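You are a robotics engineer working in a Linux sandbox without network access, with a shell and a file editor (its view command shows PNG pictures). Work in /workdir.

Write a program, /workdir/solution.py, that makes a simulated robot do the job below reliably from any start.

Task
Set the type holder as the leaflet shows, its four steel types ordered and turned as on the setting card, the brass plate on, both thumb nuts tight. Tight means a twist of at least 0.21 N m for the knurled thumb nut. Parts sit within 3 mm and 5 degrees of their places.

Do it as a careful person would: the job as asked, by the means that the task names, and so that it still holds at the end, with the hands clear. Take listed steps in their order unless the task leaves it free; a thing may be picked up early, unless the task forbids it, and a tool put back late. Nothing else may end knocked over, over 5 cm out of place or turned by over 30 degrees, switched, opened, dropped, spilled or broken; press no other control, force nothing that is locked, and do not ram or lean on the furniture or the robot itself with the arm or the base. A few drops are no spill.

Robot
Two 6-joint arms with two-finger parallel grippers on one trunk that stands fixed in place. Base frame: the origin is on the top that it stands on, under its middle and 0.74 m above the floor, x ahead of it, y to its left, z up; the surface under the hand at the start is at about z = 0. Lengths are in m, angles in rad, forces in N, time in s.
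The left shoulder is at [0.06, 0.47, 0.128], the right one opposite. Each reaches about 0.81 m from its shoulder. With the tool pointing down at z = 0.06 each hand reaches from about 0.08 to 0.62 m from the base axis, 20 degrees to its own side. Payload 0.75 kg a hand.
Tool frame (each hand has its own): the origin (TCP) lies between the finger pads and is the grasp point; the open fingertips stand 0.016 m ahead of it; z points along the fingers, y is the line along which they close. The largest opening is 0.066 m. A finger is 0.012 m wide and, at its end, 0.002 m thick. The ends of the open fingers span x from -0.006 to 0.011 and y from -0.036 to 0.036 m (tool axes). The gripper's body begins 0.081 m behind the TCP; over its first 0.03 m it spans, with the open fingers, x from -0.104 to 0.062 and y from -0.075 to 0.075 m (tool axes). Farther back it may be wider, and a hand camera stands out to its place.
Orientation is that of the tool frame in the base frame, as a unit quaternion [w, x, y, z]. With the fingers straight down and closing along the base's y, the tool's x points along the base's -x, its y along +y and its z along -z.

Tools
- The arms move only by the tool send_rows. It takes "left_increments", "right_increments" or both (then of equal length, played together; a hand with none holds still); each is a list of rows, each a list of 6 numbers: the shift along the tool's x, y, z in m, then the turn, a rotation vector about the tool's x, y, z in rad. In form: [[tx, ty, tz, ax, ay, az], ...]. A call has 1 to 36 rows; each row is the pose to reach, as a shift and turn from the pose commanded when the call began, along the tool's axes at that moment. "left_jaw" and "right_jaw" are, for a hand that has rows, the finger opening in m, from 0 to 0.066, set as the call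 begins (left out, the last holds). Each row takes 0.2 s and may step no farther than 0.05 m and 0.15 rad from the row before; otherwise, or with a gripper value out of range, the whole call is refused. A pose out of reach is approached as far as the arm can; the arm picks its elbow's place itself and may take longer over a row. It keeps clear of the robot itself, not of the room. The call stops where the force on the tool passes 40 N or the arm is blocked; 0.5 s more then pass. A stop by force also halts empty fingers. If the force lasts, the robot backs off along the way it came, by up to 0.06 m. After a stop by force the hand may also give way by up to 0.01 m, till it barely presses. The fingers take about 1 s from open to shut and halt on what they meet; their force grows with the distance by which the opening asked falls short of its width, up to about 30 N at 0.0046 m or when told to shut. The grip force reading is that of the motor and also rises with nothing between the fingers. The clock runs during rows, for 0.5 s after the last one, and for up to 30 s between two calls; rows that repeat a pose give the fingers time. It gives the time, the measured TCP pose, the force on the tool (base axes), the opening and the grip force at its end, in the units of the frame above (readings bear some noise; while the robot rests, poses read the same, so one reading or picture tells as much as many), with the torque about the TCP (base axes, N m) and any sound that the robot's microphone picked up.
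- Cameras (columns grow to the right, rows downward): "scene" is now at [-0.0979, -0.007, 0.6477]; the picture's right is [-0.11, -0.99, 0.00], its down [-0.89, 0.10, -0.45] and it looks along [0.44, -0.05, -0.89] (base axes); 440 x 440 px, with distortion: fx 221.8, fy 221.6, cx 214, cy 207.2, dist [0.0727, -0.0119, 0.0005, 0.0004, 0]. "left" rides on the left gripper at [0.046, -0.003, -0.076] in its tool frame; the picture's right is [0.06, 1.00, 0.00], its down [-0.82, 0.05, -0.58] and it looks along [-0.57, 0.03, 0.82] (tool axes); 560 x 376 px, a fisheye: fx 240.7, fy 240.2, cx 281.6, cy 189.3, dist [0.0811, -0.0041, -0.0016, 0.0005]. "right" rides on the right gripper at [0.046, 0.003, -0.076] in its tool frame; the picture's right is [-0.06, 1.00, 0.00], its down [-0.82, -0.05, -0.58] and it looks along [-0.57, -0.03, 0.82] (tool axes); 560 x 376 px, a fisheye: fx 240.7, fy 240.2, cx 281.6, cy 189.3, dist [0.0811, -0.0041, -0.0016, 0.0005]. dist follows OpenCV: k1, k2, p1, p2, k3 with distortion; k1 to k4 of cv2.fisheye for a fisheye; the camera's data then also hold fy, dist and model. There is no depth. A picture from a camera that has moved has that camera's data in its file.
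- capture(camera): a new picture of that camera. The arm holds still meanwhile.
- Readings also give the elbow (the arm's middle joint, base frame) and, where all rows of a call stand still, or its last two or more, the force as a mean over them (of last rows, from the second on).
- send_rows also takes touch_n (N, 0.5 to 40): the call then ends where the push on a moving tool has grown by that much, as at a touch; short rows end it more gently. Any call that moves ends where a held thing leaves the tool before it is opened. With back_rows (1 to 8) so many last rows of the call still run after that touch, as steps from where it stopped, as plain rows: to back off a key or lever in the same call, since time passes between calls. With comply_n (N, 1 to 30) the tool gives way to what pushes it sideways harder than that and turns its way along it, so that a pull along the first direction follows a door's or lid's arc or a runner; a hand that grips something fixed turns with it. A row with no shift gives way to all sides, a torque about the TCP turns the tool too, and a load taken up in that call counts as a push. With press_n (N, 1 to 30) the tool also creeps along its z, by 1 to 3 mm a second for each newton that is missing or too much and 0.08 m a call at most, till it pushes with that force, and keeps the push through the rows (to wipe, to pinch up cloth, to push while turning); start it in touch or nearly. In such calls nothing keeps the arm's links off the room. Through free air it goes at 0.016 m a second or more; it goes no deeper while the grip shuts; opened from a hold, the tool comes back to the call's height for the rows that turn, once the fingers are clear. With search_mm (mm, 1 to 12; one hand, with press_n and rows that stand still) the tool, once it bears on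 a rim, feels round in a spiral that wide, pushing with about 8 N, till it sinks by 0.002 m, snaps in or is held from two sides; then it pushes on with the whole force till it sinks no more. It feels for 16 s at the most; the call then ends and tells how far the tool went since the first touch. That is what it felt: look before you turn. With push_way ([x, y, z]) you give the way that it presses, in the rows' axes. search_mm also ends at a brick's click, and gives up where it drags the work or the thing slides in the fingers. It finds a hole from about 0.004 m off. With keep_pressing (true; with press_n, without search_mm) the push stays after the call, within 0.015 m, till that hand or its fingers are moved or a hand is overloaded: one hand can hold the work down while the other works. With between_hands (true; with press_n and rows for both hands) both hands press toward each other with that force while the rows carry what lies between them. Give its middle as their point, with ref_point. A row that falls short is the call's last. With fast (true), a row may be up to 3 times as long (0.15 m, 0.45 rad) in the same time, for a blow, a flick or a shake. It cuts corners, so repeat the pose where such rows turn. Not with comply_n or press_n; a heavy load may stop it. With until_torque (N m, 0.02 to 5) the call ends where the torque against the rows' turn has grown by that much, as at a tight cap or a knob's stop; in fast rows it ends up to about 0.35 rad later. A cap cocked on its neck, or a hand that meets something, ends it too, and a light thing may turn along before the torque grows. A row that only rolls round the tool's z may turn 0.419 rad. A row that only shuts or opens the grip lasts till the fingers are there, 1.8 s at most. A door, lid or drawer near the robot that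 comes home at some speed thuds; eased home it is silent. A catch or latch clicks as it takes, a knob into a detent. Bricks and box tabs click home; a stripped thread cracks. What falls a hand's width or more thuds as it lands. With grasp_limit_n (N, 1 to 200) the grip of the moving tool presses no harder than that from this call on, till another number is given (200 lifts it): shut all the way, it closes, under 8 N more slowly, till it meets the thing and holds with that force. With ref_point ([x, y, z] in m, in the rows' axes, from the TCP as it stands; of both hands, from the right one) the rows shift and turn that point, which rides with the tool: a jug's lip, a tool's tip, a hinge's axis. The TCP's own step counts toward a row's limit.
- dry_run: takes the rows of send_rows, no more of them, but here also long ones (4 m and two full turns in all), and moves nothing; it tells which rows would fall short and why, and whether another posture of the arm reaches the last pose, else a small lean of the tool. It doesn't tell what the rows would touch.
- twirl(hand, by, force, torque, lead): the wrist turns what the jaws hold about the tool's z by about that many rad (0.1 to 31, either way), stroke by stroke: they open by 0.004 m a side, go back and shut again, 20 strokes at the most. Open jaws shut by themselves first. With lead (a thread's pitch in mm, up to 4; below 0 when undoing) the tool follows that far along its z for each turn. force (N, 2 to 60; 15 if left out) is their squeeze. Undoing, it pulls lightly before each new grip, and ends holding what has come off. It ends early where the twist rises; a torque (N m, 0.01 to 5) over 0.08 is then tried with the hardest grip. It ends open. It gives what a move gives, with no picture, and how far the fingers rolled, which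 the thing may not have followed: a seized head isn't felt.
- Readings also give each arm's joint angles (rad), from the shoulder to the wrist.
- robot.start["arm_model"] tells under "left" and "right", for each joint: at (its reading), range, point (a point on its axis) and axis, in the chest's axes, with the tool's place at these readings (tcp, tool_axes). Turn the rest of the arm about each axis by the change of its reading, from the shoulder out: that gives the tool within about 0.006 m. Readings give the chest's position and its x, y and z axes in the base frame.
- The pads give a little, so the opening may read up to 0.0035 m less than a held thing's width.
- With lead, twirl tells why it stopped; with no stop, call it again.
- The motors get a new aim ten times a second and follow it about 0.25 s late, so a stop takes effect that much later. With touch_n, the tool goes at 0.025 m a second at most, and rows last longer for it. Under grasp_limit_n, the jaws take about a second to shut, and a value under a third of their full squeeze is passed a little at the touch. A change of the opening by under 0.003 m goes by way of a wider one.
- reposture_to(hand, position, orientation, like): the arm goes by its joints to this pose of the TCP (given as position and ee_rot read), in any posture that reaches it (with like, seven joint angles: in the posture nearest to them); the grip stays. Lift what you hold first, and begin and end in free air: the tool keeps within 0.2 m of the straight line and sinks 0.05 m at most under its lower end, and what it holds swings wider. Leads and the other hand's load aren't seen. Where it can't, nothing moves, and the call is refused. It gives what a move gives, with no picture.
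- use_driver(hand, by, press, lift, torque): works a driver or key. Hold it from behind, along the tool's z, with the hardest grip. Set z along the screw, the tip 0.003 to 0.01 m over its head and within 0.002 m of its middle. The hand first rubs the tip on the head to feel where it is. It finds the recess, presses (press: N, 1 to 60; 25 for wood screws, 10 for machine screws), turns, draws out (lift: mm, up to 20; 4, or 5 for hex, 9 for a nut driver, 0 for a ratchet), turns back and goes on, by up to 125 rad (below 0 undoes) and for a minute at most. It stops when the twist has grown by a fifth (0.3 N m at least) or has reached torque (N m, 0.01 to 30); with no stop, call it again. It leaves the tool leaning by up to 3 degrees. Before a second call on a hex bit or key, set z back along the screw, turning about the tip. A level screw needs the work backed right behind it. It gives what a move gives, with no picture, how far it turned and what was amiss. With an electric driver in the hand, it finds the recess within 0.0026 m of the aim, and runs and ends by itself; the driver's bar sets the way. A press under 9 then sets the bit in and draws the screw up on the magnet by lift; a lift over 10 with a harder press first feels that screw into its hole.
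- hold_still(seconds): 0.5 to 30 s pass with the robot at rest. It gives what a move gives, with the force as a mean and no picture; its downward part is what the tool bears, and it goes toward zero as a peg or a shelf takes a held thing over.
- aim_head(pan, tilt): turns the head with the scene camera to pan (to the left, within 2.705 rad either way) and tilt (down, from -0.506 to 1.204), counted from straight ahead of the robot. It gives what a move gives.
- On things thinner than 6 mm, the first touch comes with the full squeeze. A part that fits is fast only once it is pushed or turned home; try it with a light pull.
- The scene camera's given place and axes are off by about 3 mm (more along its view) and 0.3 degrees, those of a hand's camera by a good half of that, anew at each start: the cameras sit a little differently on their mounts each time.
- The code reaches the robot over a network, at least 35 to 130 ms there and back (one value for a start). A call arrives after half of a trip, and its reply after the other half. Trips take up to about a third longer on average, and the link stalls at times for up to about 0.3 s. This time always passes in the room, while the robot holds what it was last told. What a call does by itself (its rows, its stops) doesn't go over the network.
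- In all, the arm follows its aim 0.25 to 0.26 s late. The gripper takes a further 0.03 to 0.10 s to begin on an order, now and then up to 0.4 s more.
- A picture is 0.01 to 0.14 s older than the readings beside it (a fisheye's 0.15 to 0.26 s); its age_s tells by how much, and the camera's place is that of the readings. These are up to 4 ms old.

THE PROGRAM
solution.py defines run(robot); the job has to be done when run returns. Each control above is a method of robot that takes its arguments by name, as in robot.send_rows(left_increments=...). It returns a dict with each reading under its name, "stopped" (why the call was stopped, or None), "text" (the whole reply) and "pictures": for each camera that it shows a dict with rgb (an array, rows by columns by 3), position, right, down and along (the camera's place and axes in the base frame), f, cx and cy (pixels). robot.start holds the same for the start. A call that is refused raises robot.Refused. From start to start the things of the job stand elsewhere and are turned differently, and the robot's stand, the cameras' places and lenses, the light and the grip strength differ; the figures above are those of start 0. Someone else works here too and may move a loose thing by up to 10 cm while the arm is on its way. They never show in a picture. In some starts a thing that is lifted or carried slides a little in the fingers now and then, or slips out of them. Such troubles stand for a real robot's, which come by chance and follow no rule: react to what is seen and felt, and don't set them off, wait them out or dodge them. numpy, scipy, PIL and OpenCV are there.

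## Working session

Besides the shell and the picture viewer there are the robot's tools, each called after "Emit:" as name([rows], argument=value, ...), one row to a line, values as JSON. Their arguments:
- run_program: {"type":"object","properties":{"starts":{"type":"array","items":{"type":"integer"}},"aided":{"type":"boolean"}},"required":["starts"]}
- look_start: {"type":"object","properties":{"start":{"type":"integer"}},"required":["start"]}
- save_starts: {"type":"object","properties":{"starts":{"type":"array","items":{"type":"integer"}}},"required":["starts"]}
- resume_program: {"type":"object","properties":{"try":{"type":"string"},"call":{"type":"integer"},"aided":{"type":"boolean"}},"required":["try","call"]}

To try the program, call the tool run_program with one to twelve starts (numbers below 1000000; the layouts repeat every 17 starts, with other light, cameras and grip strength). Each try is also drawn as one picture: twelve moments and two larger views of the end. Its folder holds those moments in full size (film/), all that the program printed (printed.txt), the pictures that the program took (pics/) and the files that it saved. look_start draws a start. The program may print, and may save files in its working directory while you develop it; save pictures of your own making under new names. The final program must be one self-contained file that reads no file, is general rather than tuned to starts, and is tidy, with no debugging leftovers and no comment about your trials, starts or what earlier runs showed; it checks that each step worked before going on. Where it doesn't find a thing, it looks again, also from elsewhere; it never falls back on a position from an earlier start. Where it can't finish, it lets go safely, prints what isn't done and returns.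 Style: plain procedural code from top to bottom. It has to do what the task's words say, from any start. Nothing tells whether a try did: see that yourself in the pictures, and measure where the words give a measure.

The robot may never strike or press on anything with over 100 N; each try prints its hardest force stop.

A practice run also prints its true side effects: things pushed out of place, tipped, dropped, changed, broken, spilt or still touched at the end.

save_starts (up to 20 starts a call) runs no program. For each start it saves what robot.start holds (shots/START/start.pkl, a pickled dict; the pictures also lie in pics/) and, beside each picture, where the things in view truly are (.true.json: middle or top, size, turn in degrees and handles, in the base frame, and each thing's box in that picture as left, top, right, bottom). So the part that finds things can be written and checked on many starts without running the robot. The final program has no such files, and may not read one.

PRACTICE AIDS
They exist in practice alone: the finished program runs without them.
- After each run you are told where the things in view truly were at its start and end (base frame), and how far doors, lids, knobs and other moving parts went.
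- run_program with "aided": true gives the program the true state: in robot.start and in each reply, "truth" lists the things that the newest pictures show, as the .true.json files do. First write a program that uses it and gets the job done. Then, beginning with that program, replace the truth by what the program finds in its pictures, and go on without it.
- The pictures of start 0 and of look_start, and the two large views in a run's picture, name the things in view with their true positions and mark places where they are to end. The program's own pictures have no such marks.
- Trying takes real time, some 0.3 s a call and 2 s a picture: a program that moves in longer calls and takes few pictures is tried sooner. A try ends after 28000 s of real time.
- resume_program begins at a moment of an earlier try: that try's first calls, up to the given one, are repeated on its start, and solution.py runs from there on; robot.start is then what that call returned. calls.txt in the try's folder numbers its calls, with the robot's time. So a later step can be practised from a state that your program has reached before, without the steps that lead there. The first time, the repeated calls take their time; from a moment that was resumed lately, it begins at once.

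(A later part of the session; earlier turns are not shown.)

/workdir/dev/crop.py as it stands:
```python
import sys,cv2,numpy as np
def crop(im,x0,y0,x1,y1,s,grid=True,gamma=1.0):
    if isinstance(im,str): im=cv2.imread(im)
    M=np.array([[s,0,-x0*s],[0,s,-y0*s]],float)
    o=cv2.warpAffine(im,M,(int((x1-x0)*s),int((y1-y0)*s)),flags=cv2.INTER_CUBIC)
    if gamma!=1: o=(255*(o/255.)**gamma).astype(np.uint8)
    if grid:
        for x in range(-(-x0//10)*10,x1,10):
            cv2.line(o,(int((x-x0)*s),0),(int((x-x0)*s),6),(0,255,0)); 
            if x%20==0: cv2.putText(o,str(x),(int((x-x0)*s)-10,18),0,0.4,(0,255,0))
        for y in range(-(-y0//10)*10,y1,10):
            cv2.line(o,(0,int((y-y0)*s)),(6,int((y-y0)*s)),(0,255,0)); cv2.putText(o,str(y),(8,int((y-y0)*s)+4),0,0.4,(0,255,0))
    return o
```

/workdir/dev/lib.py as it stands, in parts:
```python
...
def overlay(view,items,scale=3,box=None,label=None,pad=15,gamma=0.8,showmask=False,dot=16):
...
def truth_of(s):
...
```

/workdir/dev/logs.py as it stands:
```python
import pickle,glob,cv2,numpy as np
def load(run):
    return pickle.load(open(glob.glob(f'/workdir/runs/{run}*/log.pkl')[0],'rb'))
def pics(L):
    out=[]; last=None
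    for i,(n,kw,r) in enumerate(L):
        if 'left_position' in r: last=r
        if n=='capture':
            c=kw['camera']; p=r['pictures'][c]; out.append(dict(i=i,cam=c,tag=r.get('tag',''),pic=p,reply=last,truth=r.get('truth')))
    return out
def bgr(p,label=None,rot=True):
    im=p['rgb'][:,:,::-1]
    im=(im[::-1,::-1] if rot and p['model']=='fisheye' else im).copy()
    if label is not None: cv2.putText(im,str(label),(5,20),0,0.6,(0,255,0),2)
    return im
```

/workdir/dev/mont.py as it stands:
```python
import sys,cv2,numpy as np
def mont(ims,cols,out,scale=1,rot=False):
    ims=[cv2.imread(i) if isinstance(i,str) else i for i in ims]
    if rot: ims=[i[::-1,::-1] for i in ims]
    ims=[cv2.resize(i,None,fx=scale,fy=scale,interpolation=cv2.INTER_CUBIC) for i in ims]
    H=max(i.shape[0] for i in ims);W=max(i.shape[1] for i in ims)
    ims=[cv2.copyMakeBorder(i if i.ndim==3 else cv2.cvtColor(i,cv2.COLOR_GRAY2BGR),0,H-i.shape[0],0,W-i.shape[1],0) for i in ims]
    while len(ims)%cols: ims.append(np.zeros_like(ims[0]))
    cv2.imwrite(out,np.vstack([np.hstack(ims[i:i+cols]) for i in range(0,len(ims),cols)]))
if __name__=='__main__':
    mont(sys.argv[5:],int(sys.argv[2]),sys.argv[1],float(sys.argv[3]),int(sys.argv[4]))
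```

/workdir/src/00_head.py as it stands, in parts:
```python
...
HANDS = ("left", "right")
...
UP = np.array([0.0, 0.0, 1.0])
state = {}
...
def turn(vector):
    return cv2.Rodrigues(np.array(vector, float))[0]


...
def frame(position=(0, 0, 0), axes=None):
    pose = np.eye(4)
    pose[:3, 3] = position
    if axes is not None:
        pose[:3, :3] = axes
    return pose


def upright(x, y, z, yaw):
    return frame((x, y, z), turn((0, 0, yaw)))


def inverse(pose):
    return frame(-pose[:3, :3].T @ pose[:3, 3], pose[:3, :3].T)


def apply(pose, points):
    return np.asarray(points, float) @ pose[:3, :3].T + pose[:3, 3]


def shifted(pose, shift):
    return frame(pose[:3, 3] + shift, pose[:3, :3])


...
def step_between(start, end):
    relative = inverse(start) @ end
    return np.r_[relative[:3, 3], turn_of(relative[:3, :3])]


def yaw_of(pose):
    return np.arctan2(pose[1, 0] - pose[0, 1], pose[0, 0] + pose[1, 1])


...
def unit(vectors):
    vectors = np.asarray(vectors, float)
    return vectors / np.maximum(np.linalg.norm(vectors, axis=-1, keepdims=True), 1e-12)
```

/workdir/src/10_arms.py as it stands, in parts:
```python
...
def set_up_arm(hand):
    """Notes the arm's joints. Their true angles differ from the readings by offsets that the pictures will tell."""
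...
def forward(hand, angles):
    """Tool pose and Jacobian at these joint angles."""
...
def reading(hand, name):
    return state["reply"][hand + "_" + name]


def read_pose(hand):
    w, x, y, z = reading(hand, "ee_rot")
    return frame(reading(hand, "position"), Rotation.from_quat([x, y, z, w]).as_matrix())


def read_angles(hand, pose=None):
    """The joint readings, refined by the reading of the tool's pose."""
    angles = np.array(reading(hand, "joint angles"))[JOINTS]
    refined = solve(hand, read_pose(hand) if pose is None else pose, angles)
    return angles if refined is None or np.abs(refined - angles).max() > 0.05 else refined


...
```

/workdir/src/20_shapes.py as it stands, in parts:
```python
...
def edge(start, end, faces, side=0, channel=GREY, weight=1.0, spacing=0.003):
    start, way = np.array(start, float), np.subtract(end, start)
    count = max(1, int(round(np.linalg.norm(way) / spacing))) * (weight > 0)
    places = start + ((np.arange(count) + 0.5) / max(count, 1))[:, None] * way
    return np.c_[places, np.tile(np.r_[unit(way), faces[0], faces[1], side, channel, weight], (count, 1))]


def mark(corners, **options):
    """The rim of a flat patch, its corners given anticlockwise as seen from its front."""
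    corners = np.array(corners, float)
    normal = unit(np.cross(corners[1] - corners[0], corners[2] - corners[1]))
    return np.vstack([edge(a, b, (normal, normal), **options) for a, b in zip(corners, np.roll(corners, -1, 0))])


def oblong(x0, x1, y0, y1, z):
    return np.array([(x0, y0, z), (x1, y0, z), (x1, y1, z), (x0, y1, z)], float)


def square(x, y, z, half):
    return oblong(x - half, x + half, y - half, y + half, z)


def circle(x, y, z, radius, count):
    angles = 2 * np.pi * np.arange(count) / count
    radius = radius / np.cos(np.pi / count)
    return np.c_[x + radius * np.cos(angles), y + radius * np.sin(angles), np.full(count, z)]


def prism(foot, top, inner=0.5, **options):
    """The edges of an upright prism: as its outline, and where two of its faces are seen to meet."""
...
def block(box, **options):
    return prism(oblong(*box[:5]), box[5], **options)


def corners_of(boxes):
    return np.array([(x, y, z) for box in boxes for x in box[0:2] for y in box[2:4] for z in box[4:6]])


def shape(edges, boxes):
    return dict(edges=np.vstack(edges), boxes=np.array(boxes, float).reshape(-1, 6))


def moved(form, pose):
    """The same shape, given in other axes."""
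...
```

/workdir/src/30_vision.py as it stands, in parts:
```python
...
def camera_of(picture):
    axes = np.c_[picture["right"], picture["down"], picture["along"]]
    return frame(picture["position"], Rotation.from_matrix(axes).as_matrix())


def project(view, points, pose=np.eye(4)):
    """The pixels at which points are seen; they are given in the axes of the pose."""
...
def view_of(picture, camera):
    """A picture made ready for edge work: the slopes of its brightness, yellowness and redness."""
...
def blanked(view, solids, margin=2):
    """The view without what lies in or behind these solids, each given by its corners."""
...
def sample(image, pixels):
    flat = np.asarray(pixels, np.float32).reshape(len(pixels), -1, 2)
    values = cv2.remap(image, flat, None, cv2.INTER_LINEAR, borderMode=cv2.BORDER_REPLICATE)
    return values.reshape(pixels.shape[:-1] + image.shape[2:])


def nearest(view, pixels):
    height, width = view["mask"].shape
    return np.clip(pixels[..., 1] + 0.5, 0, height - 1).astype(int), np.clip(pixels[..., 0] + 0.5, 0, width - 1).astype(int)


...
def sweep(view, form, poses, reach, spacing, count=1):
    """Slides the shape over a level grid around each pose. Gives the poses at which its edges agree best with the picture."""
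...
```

View /workdir/v/a.png

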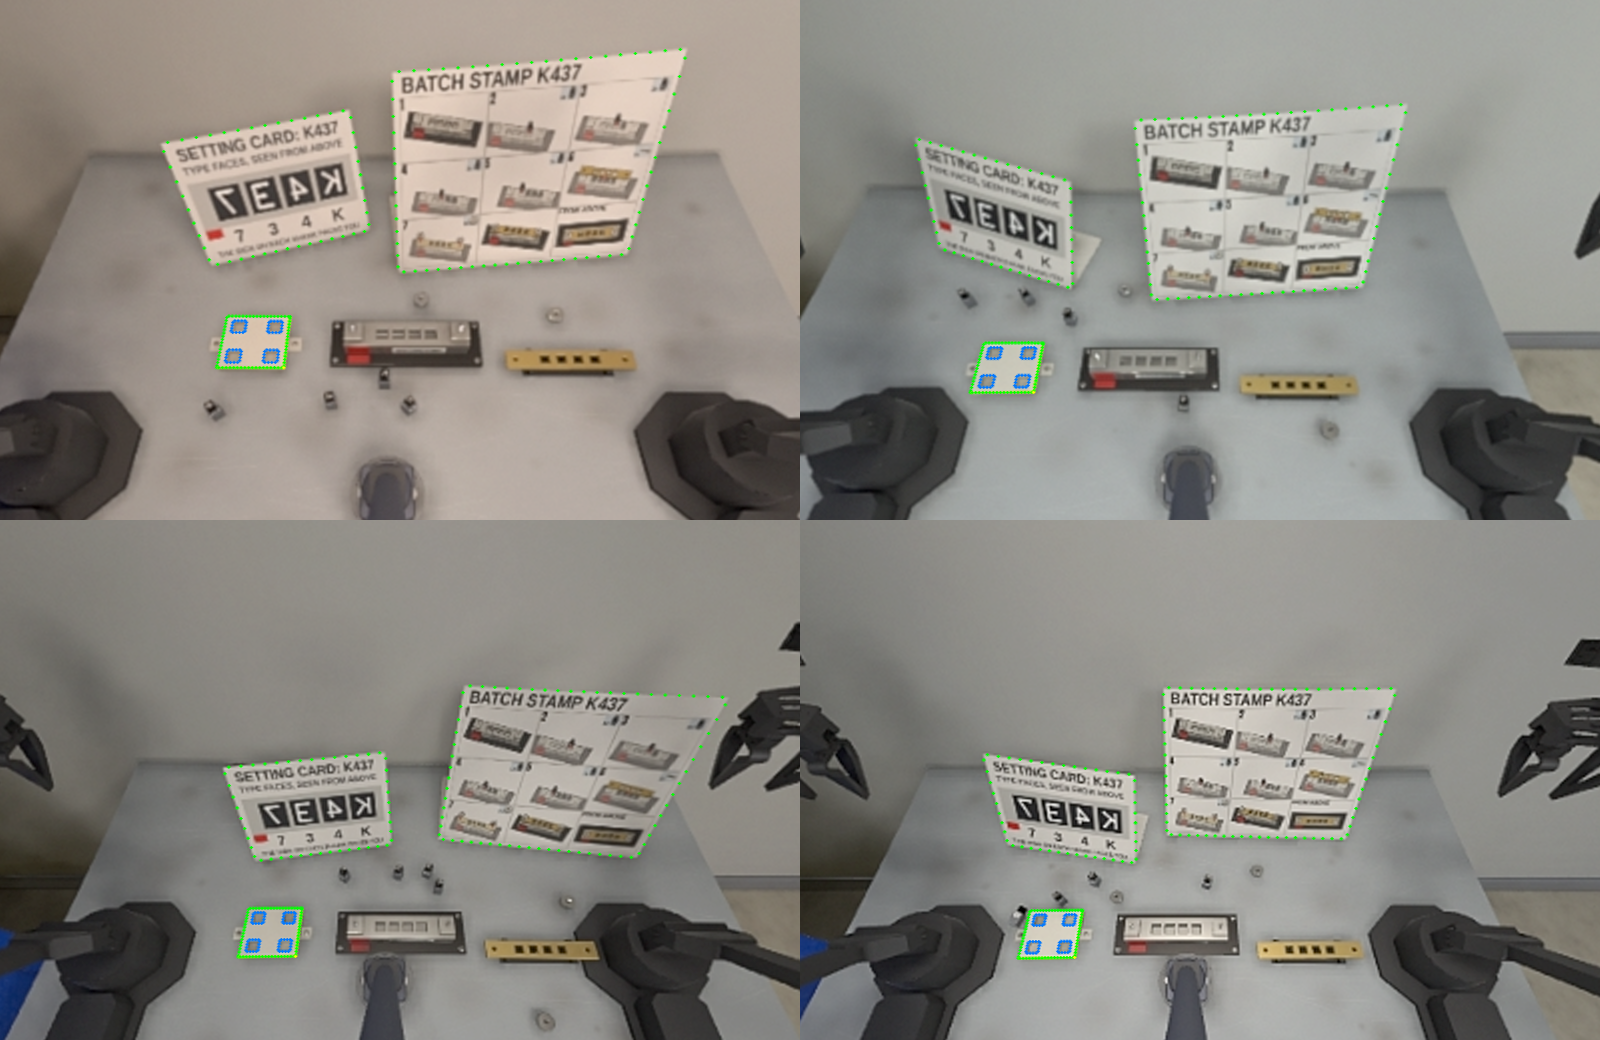

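```bash
cd /workdir && cat > src/25_parts.py <<'E'
# ---------------------------------------------------------------- the parts
# Each part's origin is under its middle. Turned by zero it stands as in the finished job.

SIGNS = ("K", "4", "3", "7")  # in the leaflet's order, which runs from right to left on the setting card
POCKETS = dict(zip(SIGNS, (-0.039, -0.013, 0.013, 0.039)))
STUDS = (-0.086, 0.086)
BLOCK_TOP, POCKET_FLOOR, PAD_TOP, STUD_TOP = 0.04, 0.024, 0.05, 0.0695
SHANK, HEAD, SIGN_TOP = (-0.009, 0.009, -0.009, 0.009, 0, 0.0258), (-0.0063, 0.0063, -0.0063, 0.0063, 0.0258, 0.0402), 0.0425
PLATE_BOX, NUT_RADIUS, NUT_HEIGHT = (-0.016, 0.016, -0.1, 0.1, 0, 0.006), 0.014, 0.015
STROKES = {  # the raised signs, as lines from (x, y) to (x, y) in mm
    "K": [(-5.5, -3.4, 5.5, -3.4), (5.1, 3.9, -1.0, -3.4), (0.8, -0.9, -5.3, 3.8)],
    "4": [(-5.6, 1.8, 5.8, 1.8), (5.3, 1.8, -1.5, -4.2), (-1.5, 4.5, -1.5, -4.5)],
    "3": [(-5.4, 3.3, 5.4, 3.3), (4.5, 4.2, 4.5, -4.1), (0.0, 3.3, 0.0, -2.3), (-4.4, 4.2, -4.4, -4.1)],
    "7": [(4.5, 4.4, 4.5, -4.1), (4.8, 3.6, -5.4, -1.3)]}
FINGER = np.array([(0.0184, 0.0252, -0.0358), (0.0085, 0.0, 0.0168), (-0.0017, 0.0, 0.0167), (-0.0275, 0.0072, -0.054)])
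KNUCKLE = np.array([(-0.034, 0.008, -0.07), (0.0, 0.03, -0.08), (0.0211, 0.0239, -0.0714), (0.0259, 0.024, -0.0612),
                    (0.0296, 0.0237, -0.0562), (0.031, 0.0187, -0.0531), (0.030, 0.012, -0.051), (0.019, 0.021, -0.0275)])


def holder_shape():
    base, body = (-0.0419, 0.0419, -0.125, 0.125, 0, 0.01), (-0.0223, 0.0223, -0.1002, 0.1002, 0.01, BLOCK_TOP)
    pads = [(-0.016, 0.016, y - 0.014, y + 0.014, BLOCK_TOP, PAD_TOP) for y in STUDS]
    studs = [(-0.002, 0.002, y - 0.002, y + 0.002, PAD_TOP, STUD_TOP) for y in STUDS]
    edges = [block(base, side=-1, inner=0, spacing=0.005), block(body, weight=0.5, spacing=0.005)]
    edges += [block(pad, weight=0.4, inner=0.4, spacing=0.005) for pad in pads]
    edges += [mark(square(0, y, BLOCK_TOP, 0.0097), weight=0.6) for y in POCKETS.values()]
    edges += [prism(circle(0, y, PAD_TOP, 0.0026, 10), STUD_TOP, weight=0.4, inner=0.2, spacing=0.004) for y in STUDS]
    for x in (-0.0332, 0.0332):
        for y in (-0.1166, 0.1166):
            edges += [mark(circle(x, y, 0.0119, 0.0045, 8), side=1), mark(circle(x, y, 0.0119, 0.0017, 6), side=-1)]
    edges.append(mark(oblong(-0.0385, -0.0245, 0.0602, 0.096, 0.01), side=1, channel=RED, spacing=0.004))
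    return shape(edges, [base, body] + pads + studs)


def stroke_corners(stroke):
    start, end = np.reshape(stroke, (2, 2)) / 1000
    aside = unit(end - start)[::-1] * (-0.001, 0.001)
    return np.c_[[start - aside, end - aside, end + aside, start + aside], np.full(4, SIGN_TOP)]


def type_shape(sign=None):
    edges = [block(SHANK, spacing=0.002), block(HEAD, side=-1, spacing=0.002)]
    strokes = [stroke_corners(stroke) for stroke in STROKES.get(sign, [])]
    for corners in strokes:
        rim = mark(corners, side=1, weight=0.5, spacing=0.0015)
        covered = [any(cv2.pointPolygonTest(np.float32(1000 * other[:, :2]), tuple(1000 * point[:2]), True) > -0.6
                       for other in strokes if other is not corners) for point in rim]
        edges.append(rim[~np.array(covered)])
    return shape(edges, [SHANK, HEAD, (-0.0055, 0.0055, -0.0045, 0.0045, HEAD[5], SIGN_TOP)])


def plate_shape():
    edges = [block(PLATE_BOX, side=1, channel=BRASS, spacing=0.004)]
    edges += [mark(square(0, y, PLATE_BOX[5], 0.0073), side=-1, weight=0.6) for y in POCKETS.values()]
    edges += [mark(circle(0, y, PLATE_BOX[5], 0.0035, 10), weight=0.6) for y in STUDS]
    return shape(edges, [PLATE_BOX])


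def nut_shape():
    edges = [prism(circle(0, 0, 0, NUT_RADIUS, 32), NUT_HEIGHT, inner=0.7), mark(circle(0, 0, NUT_HEIGHT, 0.003, 12))]
    return shape(edges, [(-0.0125, 0.0125, -0.006, 0.006, 0, NUT_HEIGHT), (-0.006, 0.006, -0.0125, 0.0125, 0, NUT_HEIGHT),
                         (-0.0098, 0.0098, -0.0098, 0.0098, 0, NUT_HEIGHT)])


def tray_shape():
    body = (-0.048, 0.048, -0.053, 0.053, 0, 0.012)
    edges = [block(body, side=1, inner=0, spacing=0.006)]
    edges += [mark(square(x, y, body[5], 0.011), side=-1, spacing=0.006) for x in (-0.0275, 0.0275) for y in (-0.03, 0.03)]
    return shape(edges, [body, (-0.012, 0.012, -0.075, 0.075, 0, 0.006)])


def sheet_shape(half, depth, height):
    """A sheet that leans back, its origin in the middle of its foot."""
    return shape([mark([(0, half, 0), (0, -half, 0), (depth, -half, height), (depth, half, height)], side=1, spacing=0.02)], [])


def finger_shape(opening):
    edges = []
    for side in (1, -1):
        corners = (FINGER + (0, opening / 2, 0)) * (1, side, 1)
        corners[0] += 0.35 * (corners[1] - corners[0])
        corners[3] += 0.2 * (corners[2] - corners[3])
        corners = corners[::side]
        edges += [edge(a, b, (-UP, -UP), side=-1, spacing=0.002)[1:-1] for a, b in zip(corners, corners[1:])]
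    return shape(edges, [])


FALLEN = frame((-0.02, 0, SHANK[1]), turn((0, np.pi / 2, 0)))  # a type that lies with its head along x
SHEETS = dict(leaflet=(0.212, 0.15, 0.265), card=(0.151, 0.098, 0.179))
SHAPES = dict(holder=holder_shape(), tray=tray_shape(), plate=plate_shape(), nut=nut_shape(), type=type_shape(),
              fallen=moved(type_shape(), FALLEN))
SHAPES.update({sign: type_shape(sign) for sign in SIGNS})
SHAPES.update({name: sheet_shape(*size) for name, size in SHEETS.items()})


E
cat > src/40_looking.py <<'E'
# ---------------------------------------------------------------- looking

FIXED = np.array([0.0003, 0.0003, 0.0003, 0.001, 0.001, 0.001])
LOOSE = np.array([0.02, 0.02, 0.0003, 0.002, 0.002, 0.3])


def set_up_camera(hand):
    """Measures where the camera sits on the hand, from the fingers in its first picture."""
    picture = state["robot"].start["pictures"][hand]
    given = inverse(read_pose(hand)) @ camera_of(picture)
    fingers, score, _ = fit(view_of(picture, given), finger_shape(reading(hand, "grip_width")), np.eye(4), np.eye(4),
                            np.diag([0.003] * 3 + [0.0001] * 3) ** 2, (10, 8, 5, 3, 2))
    state[hand].update(given_mount=given, mount=inverse(fingers) @ given if score > 0.4 else given, last=read_angles(hand))


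def hand_view(hand, picture):
    arm = state[hand]
    view = view_of(picture, arm["mount"])
    for side in (1, -1):
        corners = (np.vstack([FINGER[1:], KNUCKLE]) + (0, reading(hand, "grip_width") / 2, 0)) * (1, side, 1)
        border = np.vstack([np.linspace(a, b, 12) for a, b in zip(corners, np.roll(corners, -1, 0))])
        border = np.round(project(view, border)).astype(np.int32)
        cv2.fillPoly(view["mask"], [border], 0)
        cv2.polylines(view["mask"], [border], True, 0, 6)
    angles = read_angles(hand, camera_of(picture) @ inverse(arm["given_mount"]))
    arm["doubt"] = arm["doubt"] + np.diag([0.002 + 0.008 * min(1.0, np.abs(angles - arm["last"]).max())] * 6) ** 2
    arm["last"] = angles
    return dict(view, hand=hand, angles=angles, camera=forward(hand, angles + arm["offset"])[0] @ arm["mount"])


def snap(hand):
    return hand_view(hand, state["robot"].capture(camera=hand)["pictures"][hand])


def slip_of(view, pose):
    """How a thing seems to shift and turn, along its own axes, with each joint's offset."""
    tool, jacobian = forward(view["hand"], view["angles"] + state[view["hand"]]["offset"])
    shift = jacobian[:3] + np.cross(jacobian[3:].T, pose[:3, 3] - tool[:3, 3]).T
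    return -np.r_[pose[:3, :3].T @ shift, pose[:3, :3].T @ jacobian[3:]]


def sighting(view, form, starts, spread, expected=None, reaches=(4, 3, 2, 2)):
    """The best fit of a shape in a hand's picture, from several first guesses."""
    found = []
    for start in starts:
        prior = start if expected is None else expected
        slip = slip_of(view, prior)
        doubt = slip @ state[view["hand"]]["doubt"] @ slip.T + np.diag(spread) ** 2
        pose, score, firmness = fit(view, form, start, prior, doubt, reaches)
        found.append(dict(pose=pose, score=score, firmness=firmness, expected=prior, doubt=doubt, slip=slip))
    return max(found, key=lambda seen: seen["score"])


def learn(view, seen):
    """Corrects the arm's joint offsets, and the view with them, by a sighting. Gives the thing's pose."""
    arm = state[view["hand"]]
    gain = arm["doubt"] @ seen["slip"].T @ np.linalg.inv(seen["doubt"])
    left = np.linalg.inv(np.linalg.inv(seen["doubt"]) + seen["firmness"])
    arm["offset"] = arm["offset"] + gain @ step_between(seen["expected"], seen["pose"])
    arm["doubt"] = arm["doubt"] - gain @ (seen["doubt"] - left) @ gain.T
    before = view["camera"]
    view["camera"] = forward(view["hand"], view["angles"] + arm["offset"])[0] @ arm["mount"]
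    return view["camera"] @ inverse(before) @ seen["pose"]


def search_table(view, name, xs, ys, z, yaws):
    """Looks for a large thing all over a stretch of the table. Gives its pose, or None."""
    tiles = [upright(x, y, z, yaw) for x in np.arange(xs[0] + 0.07, xs[1] + 0.07, 0.14)
             for y in np.arange(ys[0] + 0.07, ys[1] + 0.07, 0.14) for yaw in yaws]
    fits = [fit(view, SHAPES[name], pose, pose, np.diag(LOOSE + FIXED * 3) ** 2, (5, 4, 3, 2, 2))
            for pose in sweep(view, SHAPES[name], tiles, 0.07, 0.01, 6)]
    pose, score, _ = max(fits, key=lambda result: result[1])
    state["score"] = score
    return upright(*pose[:2, 3], z, yaw_of(pose)) if score > 0.35 else None


E
cat > /tmp/b.py <<'E'
exec(open('/workdir/dev/lib.py').read())
for s in range(17,26):
    L=load('007_start%d'%s); P=pics(L); v=view_of(P[0]['pic'],camera_of(P[0]['pic'])); t=truth_of(s); t0=time.process_time(); o=[]
    t['tray']=shifted(t['holder'],(.005,.255,0)); t['card']=t['card']@frame((-.0637,0,0)); t['leaflet']=t['leaflet']@frame((-.0873,0,0))
    for n,a in (('leaflet',((.2,.6),(-.45,.45),0,np.arange(-.5,.51,.1))),('card',((.2,.6),(-.45,.45),0,np.arange(-.5,.51,.1))),('holder',((.05,.4),(-.2,.3),0,np.arange(-.2,.21,.1))),('tray',((.05,.4),(0,.5),0,[0])),('plate',((-.05,.45),(-.45,.2),.014,np.arange(-1.5,1.6,.2)))):
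        p=search_table(v,n,*a)
        if n in SHEETS:
            w,d,h=SHEETS[n]; v=blanked(v,[apply(p,[(0,w,0),(0,-w,0),(d,w,h),(d,-w,h)])])
        e=step_between(t[n],p); o.append('%s %.2f %3.0f %3.0f %4.1f'%(n[:3],state['score'],e[0]*1e3,e[1]*1e3,np.degrees(e[5]))); t[n]=p
    print(s,' | '.join(o),'%.1fs'%(time.process_time()-t0))
    state.update(robot=type('o',(),dict(start=L[0][2])),reply=L[0][2])
    for h in HANDS: set_up_arm(h); set_up_camera(h)
    for p in P:
        if p['tag']=='holder':
            state['reply']=p['reply']; v=hand_view(p['cam'],p['pic']); t0=time.process_time(); H=t['holder']; d0=state[p['cam']]['doubt']
            seen=sighting(v,SHAPES['holder'],sweep(v,SHAPES['holder'],[H@upright(0,0,z,a) for a in (-.1,-.05,0,.05,.1) for z in (-.008,0,.008)],.036,.003,4),FIXED,H,(12,8,6,4,3,2,2)); learn(v,seen); state[p['cam']]['doubt']=d0
            s2=sighting(v,SHAPES['holder'],[H],FIXED,H); T=learn(v,s2)
            print('   ',p['cam'],'%.2f %.2f'%(seen['score'],s2['score']),(state[p['cam']]['offset']*1e3).round(),(step_between(H,T)*1e3).round(1),(step_between(state[p['cam']]['given_mount'],state[p['cam']]['mount'])[:3]*1e3).round(1),'%.1fs'%(time.process_time()-t0))
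E
python3 /tmp/b.py
```

```text
17 lea 0.84  -2  -1  0.4 | car 0.84  -0   1 -0.2 | hol 0.64   1   1  0.2 | tra 0.75  -3  -3 -0.2 | pla 0.85   2   2  0.1 4.8s
    right 0.78 0.78 [ 33.  18. -22. -77.  -3.  -5.] [ 0. -0.  0.  0. -0. -0.] [ 1.5 -0.6 -2.5] 0.7s
    left 0.79 0.79 [ -8. -12.  17.  15. -25. -64.] [ 0. -0.  0.  0. -0.  0.] [ 0.7 -0.6 -1.7] 0.6s
18 lea 0.63  15  -4 -1.0 | car 0.78  11   8  0.3 | hol 0.64   9   1  0.8 | tra 0.73   6   1  0.2 | pla 0.85  12  -3  0.1 5.0s
    right 0.76 0.77 [-25.  40. -61. -32.  58.  23.] [-0. -0.  0.  0. -0.  0.] [ 0.6 -1.6  1.4] 0.7s
    left 0.81 0.81 [-45.  -0. -12.  52.  20.  -4.] [-0. -0.  0. -0. -0.  0.] [-2.   0.4 -0.1] 0.7s
19 lea 0.76   6   3  0.1 | car 0.82   9  13  0.5 | hol 0.67   4   6  0.3 | tra 0.77   1   7  0.5 | pla 0.91   7   4  0.0 4.9s
    right 0.81 0.81 [-20.  10. -28.  45.  10.  63.] [-0.  0.  0.  0. -0. -0.] [-0.2 -0.   4.1] 0.7s
    left 0.81 0.81 [-13.   0.  -0. -36.  -3. -24.] [-0. -0. -0.  0. -0.  0.] [-0.5  0.4 -1.7] 0.7s
20 lea 0.91  -3  -4 -0.2 | car 0.91   1   4 -0.6 | hol 0.70   1  -1 -0.1 | tra 0.76  -2  -4 -0.1 | pla 0.85   1  -1 -0.4 5.0s
    right 0.80 0.80 [-21.  -5.   6.  32.  15. -26.] [-0.  0.  0. -0. -0. -0.] [ 0.6 -0.3  2.7] 0.7s
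    left 0.77 0.77 [ -6.  -8.   3.  18. -12. -60.] [-0. -0.  0.  0. -0.  0.] [-1.6  0.2 -1.6] 0.6s
21 lea 0.90   2   6 -0.2 | car 0.89   7   6  0.2 | hol 0.72   4   6  0.0 | tra 0.72   2   4 -0.0 | pla 0.87   5   6 -0.3 4.9s
    right 0.79 0.80 [-35.  32. -62.  62.  56.  -9.] [-0.  -0.  -0.   0.1 -0.   0. ] [-0.4  0.4 -1. ] 0.7s
    left 0.79 0.79 [ -6. -10.   6. -34. -11.  22.] [ 0. -0. -0.  0.  0. -0.] [ 2.3  0.  -2.5] 0.7s
22 lea 0.89  -1   4  0.1 | car 0.96   2   6  0.2 | hol 0.70   2   6  0.0 | tra 0.85  -1   4 -0.2 | pla 0.89   3   5 -0.3 4.9s
    right 0.73 0.73 [-16.  26. -34.   5.  26.  36.] [-0. -0.  0.  0. -0. -0.] [ 1.6 -1.   0.6] 0.7s
    left 0.73 0.73 [-20. -15.  26.  -2.   7. -69.] [-0. -0.  0.  0. -0.  0.] [-0.2 -1.5  0.5] 0.7s
23 lea 0.86  -1   5 -0.3 | car 0.88   2   8 -0.4 | hol 0.71   1   6  0.0 | tra 0.76  -2   3 -0.3 | pla 0.83   2   7  0.1 4.9s
    right 0.75 0.75 [ 25.   9. -17. -43. -27.   2.] [ 0. -0.  0.  0.  0. -0.] [-1.8  1.2  3.6] 0.7s
    left 0.80 0.80 [-35. -20.  27.  42.   4.  -6.] [ 0. -0.  0.  0. -0.  0.] [-0.9 -0.6  2.1] 0.7s
24 lea 0.88   2  -1 -0.5 | car 0.88  -0   4 -0.1 | hol 0.60   2   1  0.7 | tra 0.81  -0  -3  0.3 | pla 0.77   5   2  0.2 4.9s
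    right 0.81 0.81 [-41.  26. -45.  38.  61. -32.] [-0. -0.  0.  0. -0.  0.] [-0.9 -0.4 -4.8] 0.7s
    left 0.79 0.79 [ 10.   6.  -5. -58.   1.  48.] [ 0.  0. -0. -0. -0.  0.] [ 0.  -0.   0.2] 0.7s
25 lea 0.66  -7   2  0.8 | car 0.89  -9   4 -1.2 | hol 0.71  -4   3  0.0 | tra 0.78  -8  -3 -0.3 | pla 0.88  -2   6 -0.0 4.9s
    right 0.73 0.73 [-32.  -7.   3.  55.  36.  26.] [-0.  0.  0.  0. -0. -0.] [-1.4 -0.2  1.5] 0.7s
    left 0.75 0.75 [-16. -11.  16.  14.  17.  -1.] [-0. -0.  0.  0. -0.  0.] [ 0.3  2.  -1.6] 0.8s
```

```bash
cd /workdir && cat >> src/40_looking.py <<'E'
def busy_spots(view, solids):
    """Places on the table where the picture shows something small that is none of the known solids, likeliest first."""
    xs, ys = np.arange(-0.14, 0.58, 0.002), np.arange(-0.62, 0.62, 0.002)
    pixels = project(view, np.dstack(np.meshgrid(xs, ys, [0.014], indexing="ij")))
    clear = blanked(view, solids, 1)["mask"][nearest(view, pixels)].astype(np.float32)
    table = sample(view["grey"], pixels)
    fine, broad = [cv2.GaussianBlur(table * clear, (0, 0), s) / (cv2.GaussianBlur(clear, (0, 0), s) + 1e-3) for s in (0.8, 3.0)]
    detail = cv2.GaussianBlur(np.sqrt(np.abs(fine - broad) / (broad + 20)) * clear, (0, 0), 4.0)
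    around = cv2.medianBlur(np.uint8(np.clip(500 * detail[::4, ::4], 0, 255)), 11) / 500
    detail -= cv2.resize(around, detail.shape[::-1])
    peaks = np.argwhere((detail == cv2.dilate(detail, np.ones((11, 11)))) & (detail > 0.03))
    peaks = sorted(peaks, key=lambda peak: -detail[tuple(peak)])
    return [np.array([xs[i], ys[j], detail[i, j]]) for i, j in peaks]


def read_sign(view, pose):
    """Which sign a standing type bears and how it is turned. Gives the sign, the type's pose and how clear the reading is."""
    line = (np.arange(44) - 21.5) * 0.0003
    patch = sample(view["grey"], project(view, np.dstack(np.meshgrid(line, line, [SIGN_TOP], indexing="ij")), pose))
    readings = []
    for sign, strokes in STROKES.items():
        drawn = np.zeros((44, 44), np.float32)
        for stroke in strokes:
            cv2.fillPoly(drawn, [np.round((stroke_corners(stroke)[:, 1::-1] / 0.0003 + 21.5) * 16).astype(np.int32)], 1.0, shift=4)
        drawn = cv2.GaussianBlur(drawn, (0, 0), 1.8)[3:-3, 3:-3]
        for quarter in range(4):
            likeness = cv2.matchTemplate(patch, np.rot90(drawn, quarter).copy(), cv2.TM_CCOEFF_NORMED).max()
            readings.append((likeness, sign, quarter))
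    readings.sort(reverse=True)
    likeness, sign, quarter = readings[0]
    state["likeness"] = likeness
    return sign, pose @ upright(0, 0, 0, quarter * np.pi / 2), likeness - readings[1][0]


E
cat > /tmp/b.py <<'E'
exec(open('/workdir/dev/lib.py').read())
ims=[]; items={'nut':[],'type':[]}
for s in range(17,26):
    L=load('007_start%d'%s); P=pics(L); v=view_of(P[0]['pic'],camera_of(P[0]['pic'])); t=truth_of(s); solids=[]; t0=time.process_time()
    t['tray']=shifted(t['holder'],(.005,.255,0)); t['card']=t['card']@frame((-.0637,0,0)); t['leaflet']=t['leaflet']@frame((-.0873,0,0))
    for n in ('leaflet','card','holder','tray','plate'):
        p=fit(v,SHAPES[n],sweep(v,SHAPES[n],[t[n]],.02,.004)[0],t[n],np.diag(LOOSE+FIXED*3)**2)[0]; t[n]=p
        if n in SHEETS:
            w,d,h=SHEETS[n]; solids.append(apply(p,[(0,w,0),(0,-w,0),(d,w,h),(d,-w,h),(d+.05,w,0),(d+.05,-w,0)]))
        else: solids+=[apply(p,corners_of([b])) for b in SHAPES[n]['boxes']]
    solids.append(apply(t['plate'],corners_of([(-.023,.023,-.068,.068,-.014,0)])))
    for y in(-.47,.47): solids+=[circle(.06,y,.01,.108,8),corners_of([(-.2,.06,y-.07,y+.07,0,.08)]),corners_of([(-.15,.12,y-.06,y+.06,0,.45)])]
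    solids.append(np.r_[circle(0,0,0,.05,8),circle(0,0,.05,.04,8),circle(-.02,0,.5,.03,8)])
    S=busy_spots(v,solids); G=np.array([p[:2,3] for p in t['types']+t['nuts']])
    print(s,' '.join('%s%.0f%s'%('TTTTNN'[d.argmin()] if d.min()<.025 else '.',1000*p[2],'(%.0f)'%(1000*d.min()) if d.min()<.025 else '') for p in S[:22] for d in [np.linalg.norm(G-p[:2],axis=1)]),len(S))
    im=overlay(blanked(v,solids,1),[],1.4,(0,60,440,330),s,showmask=True)
    for k,p in enumerate(S[:22]): cv2.putText(im,str(k),tuple(((project(v,np.r_[p[:2],.014])-(0,60))*1.4).astype(int)),0,.4,(0,0,255))
    ims.append(im)
mont(ims,3,'v/a.png')
E
python3 /tmp/b.py
```

```text
17 T239(10) .231 .195 .195 .168 .138 .115 N113(11) .112 .110 .109 .96 .90 .88 .85 .70 .68 .67 .66 .63 .62 .60 70
18 .273 .270 T264(20) .233 .203 .202 .200 .180 .173 .158 N153(12) .140 .133 .133 .130 .129 .124 .121 .108 .92 .80 .74 67
19 .359 T314(22) T269(12) .234 .230 .208 N180(10) .142 N140(12) .140 .127 .109 .109 .107 .107 .102 .100 .99 .98 .96 .93 .83 65
20 T265(14) T259(17) .246 .240 T220(16) .218 .218 N143(7) N123(7) .95 .93 .89 .81 .79 .78 .77 .73 .72 .69 .67 .67 .67 55
21 .313 .312 T269(15) .205 .189 .183 .176 T171(4) .167 .162 .157 .157 .156 .155 N155(9) .151 .150 .142 N135(9) .134 .128 .125 67
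22 .242 .241 .233 .217 .160 N152(7) N145(15) .132 .111 .74 .68 .67 .67 .60 .60 .54 .49 .49 .48 .48 .47 .47 62
23 T289(21) T264(15) .214 .212 .203 .194 .187 .180 .179 .158 .138 .136 N119(13) .114 N113(12) .110 .105 .100 .99 .93 .93 .88 57
24 T297(14) T281(16) T232(17) T231(14) .194 T190(7) .190 .181 .179 .156 .149 .143 .140 .137 .135 .129 .127 N124(11) .122 .122 .95 .72 59
25 T381(7) T283(7) .254 .250 T247(7) .239 .230 .172 .169 N147(6) N142(4) .67 .66 .60 .59 .58 .57 .54 .52 .52 .52 .51 52
```

View /workdir/v/a.png

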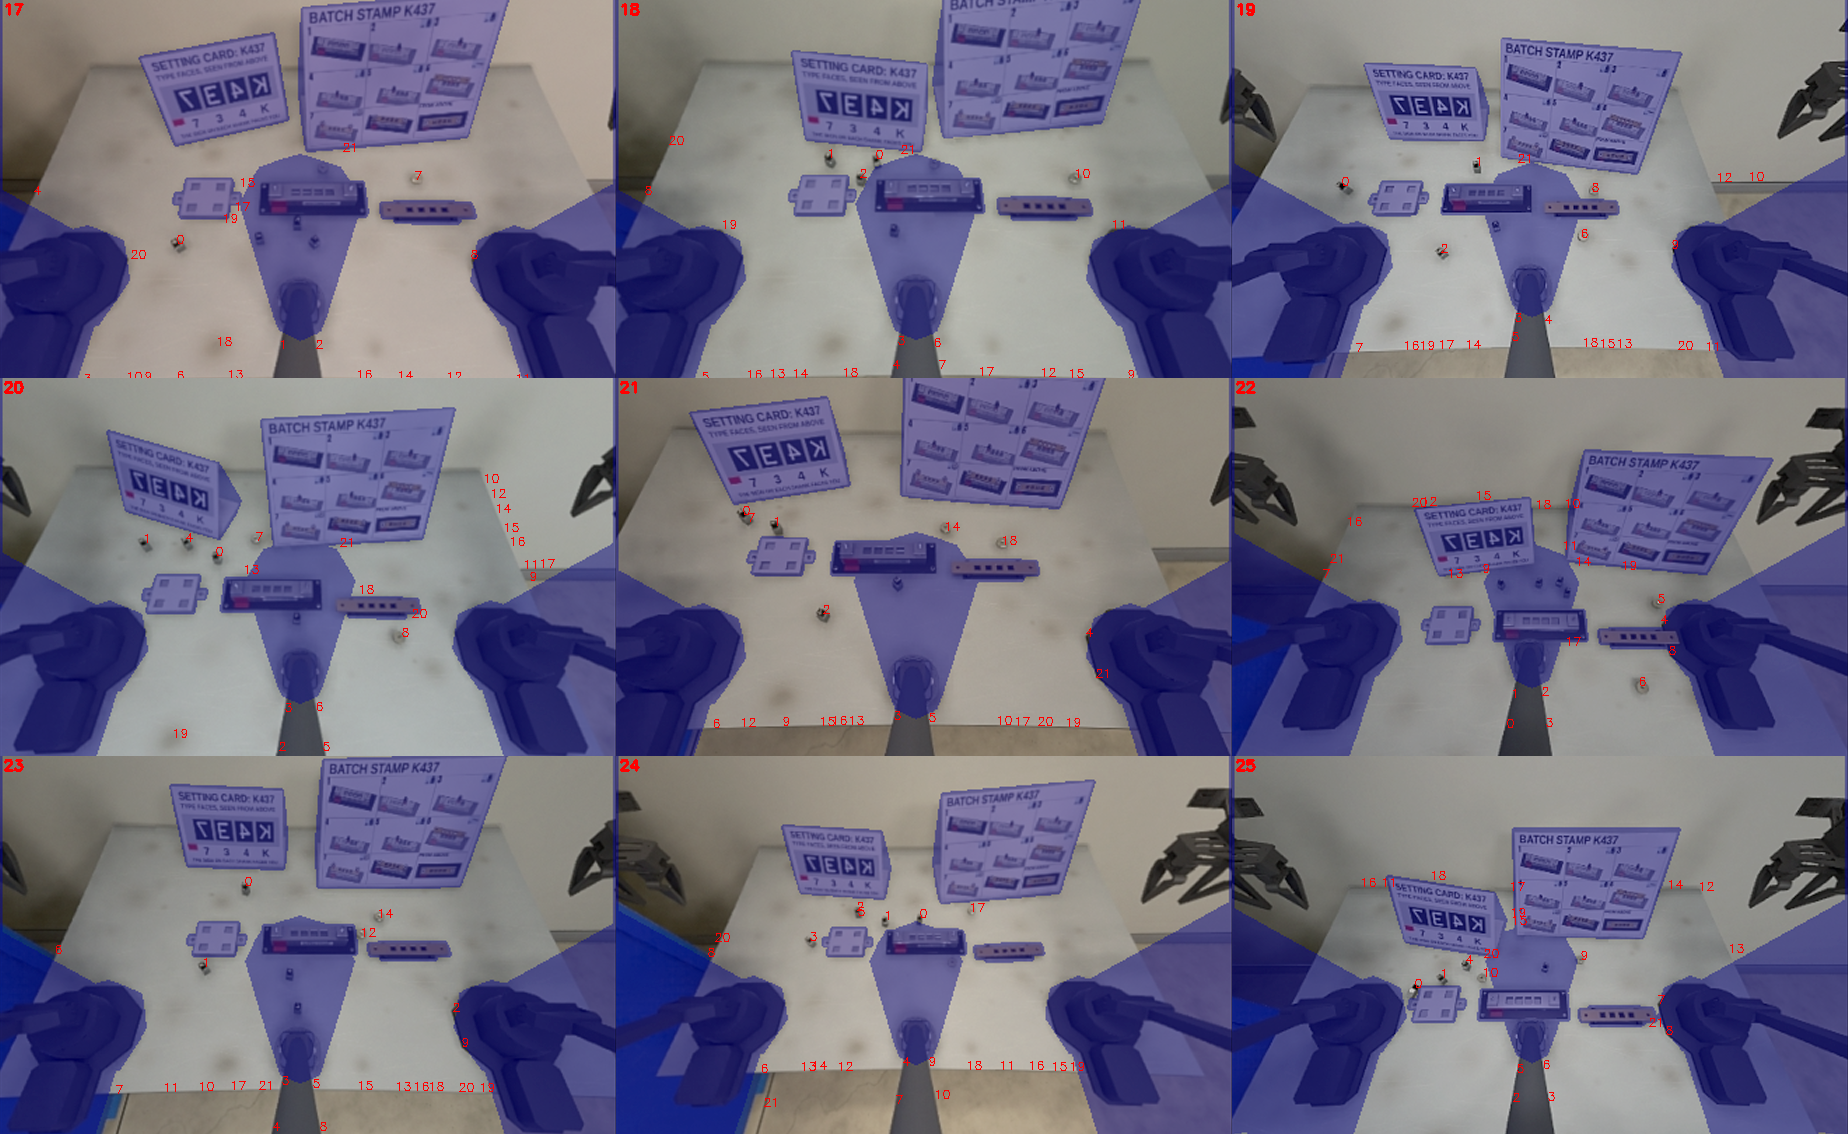

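```bash
cd /workdir && python3 - <<'E'
s=open('src/40_looking.py').read()
a=s.index('def busy_spots'); b=s.index('def read_sign')
s=s[:a]+'''def busy_spots(view, solids):
    """Places on the table where the picture shows something small that is none of the known solids, likeliest first."""
    xs, ys = np.arange(-0.12, 0.56, 0.002), np.arange(-0.6, 0.6, 0.002)
    pixels = project(view, np.dstack(np.meshgrid(xs, ys, [0.018], indexing="ij")))
    clear = blanked(view, solids, 1)["mask"][nearest(view, pixels)]
    table = cv2.GaussianBlur(np.log(sample(view["grey"], pixels) + 40), (0, 0), 0.8)
    slope = (cv2.Scharr(table, cv2.CV_32F, 1, 0) + 1j * cv2.Scharr(table, cv2.CV_32F, 0, 1)) / 32 * clear
    size = np.abs(slope) + 1e-9
    power = np.maximum(np.sqrt(size) - 0.06, 0)
    doubled = power * (slope / size) ** 2
    total, along, across = [cv2.GaussianBlur(np.float32(layer), (0, 0), 4.5) for layer in (power, doubled.real, doubled.imag)]
    detail = total - 1.1 * np.hypot(along, across)
    peaks = np.argwhere((detail == cv2.dilate(detail, np.ones((11, 11)))) & (detail > 0.008))
    return [np.array([xs[i], ys[j], detail[i, j]]) for i, j in sorted(peaks, key=lambda peak: -detail[tuple(peak)])]


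'''+s[b:]
open('src/40_looking.py','w').write(s)
s=open('/tmp/b.py').read()
s=s.replace("solids.append(np.r_[circle(0,0,0,.05,8),circle(0,0,.05,.04,8),circle(-.02,0,.5,.03,8)])","solids+=[np.r_[circle(0,0,0,.046,12),circle(0,0,.06,.035,12)],np.r_[circle(0,0,.06,.025,8),circle(-.14,0,.5,.025,8)]]").replace('circle(.06,y,.01,.108,8)','circle(.06,y,.01,.112,12)').replace('S[:22]','S[:14]')
open('/tmp/b.py','w').write(s)
E
python3 /tmp/b.py
```

```text
17 T219(7) T187(8) T186(10) T163(4) N110(15) N87(11) .42 .41 .39 .36 .30 .29 .28 .26 40
18 T203(25) T201(24) T198(16) T165(1) T156(1) T150(19) N128(9) N107(15) .59 .57 .43 .41 .37 .33 42
19 T237(11) T225(24) T225(7) T167(18) N131(5) T120(13) N113(8) .96 .78 .69 .44 .38 .34 .34 57
20 T194(18) T188(1) T182(16) T178(19) T120(17) N114(3) N113(8) .73 .72 .36 .33 .31 .30 .24 33
21 .204 T199(8) T191(19) .182 T147(13) N128(12) N119(12) .97 .87 .61 .59 .42 .41 .35 72
22 T211(5) T190(16) T187(9) T184(10) N122(16) N114(6) .50 .46 .31 .30 .25 .23 .23 .22 32
23 T205(12) T202(24) T190(7) T187(16) .156 T141(17) N106(20) N101(18) N100(17) .75 .63 .44 .37 .36 56
24 T192(19) T162(24) T162(22) T161(15) .161 T139(16) T123(16) N85(6) .84 N76(19) .42 .37 .33 .30 55
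25 T241(7) T227(9) T219(4) T209(7) N128(6) N122(6) .42 .33 .27 .26 .26 .26 .24 .23 42
```

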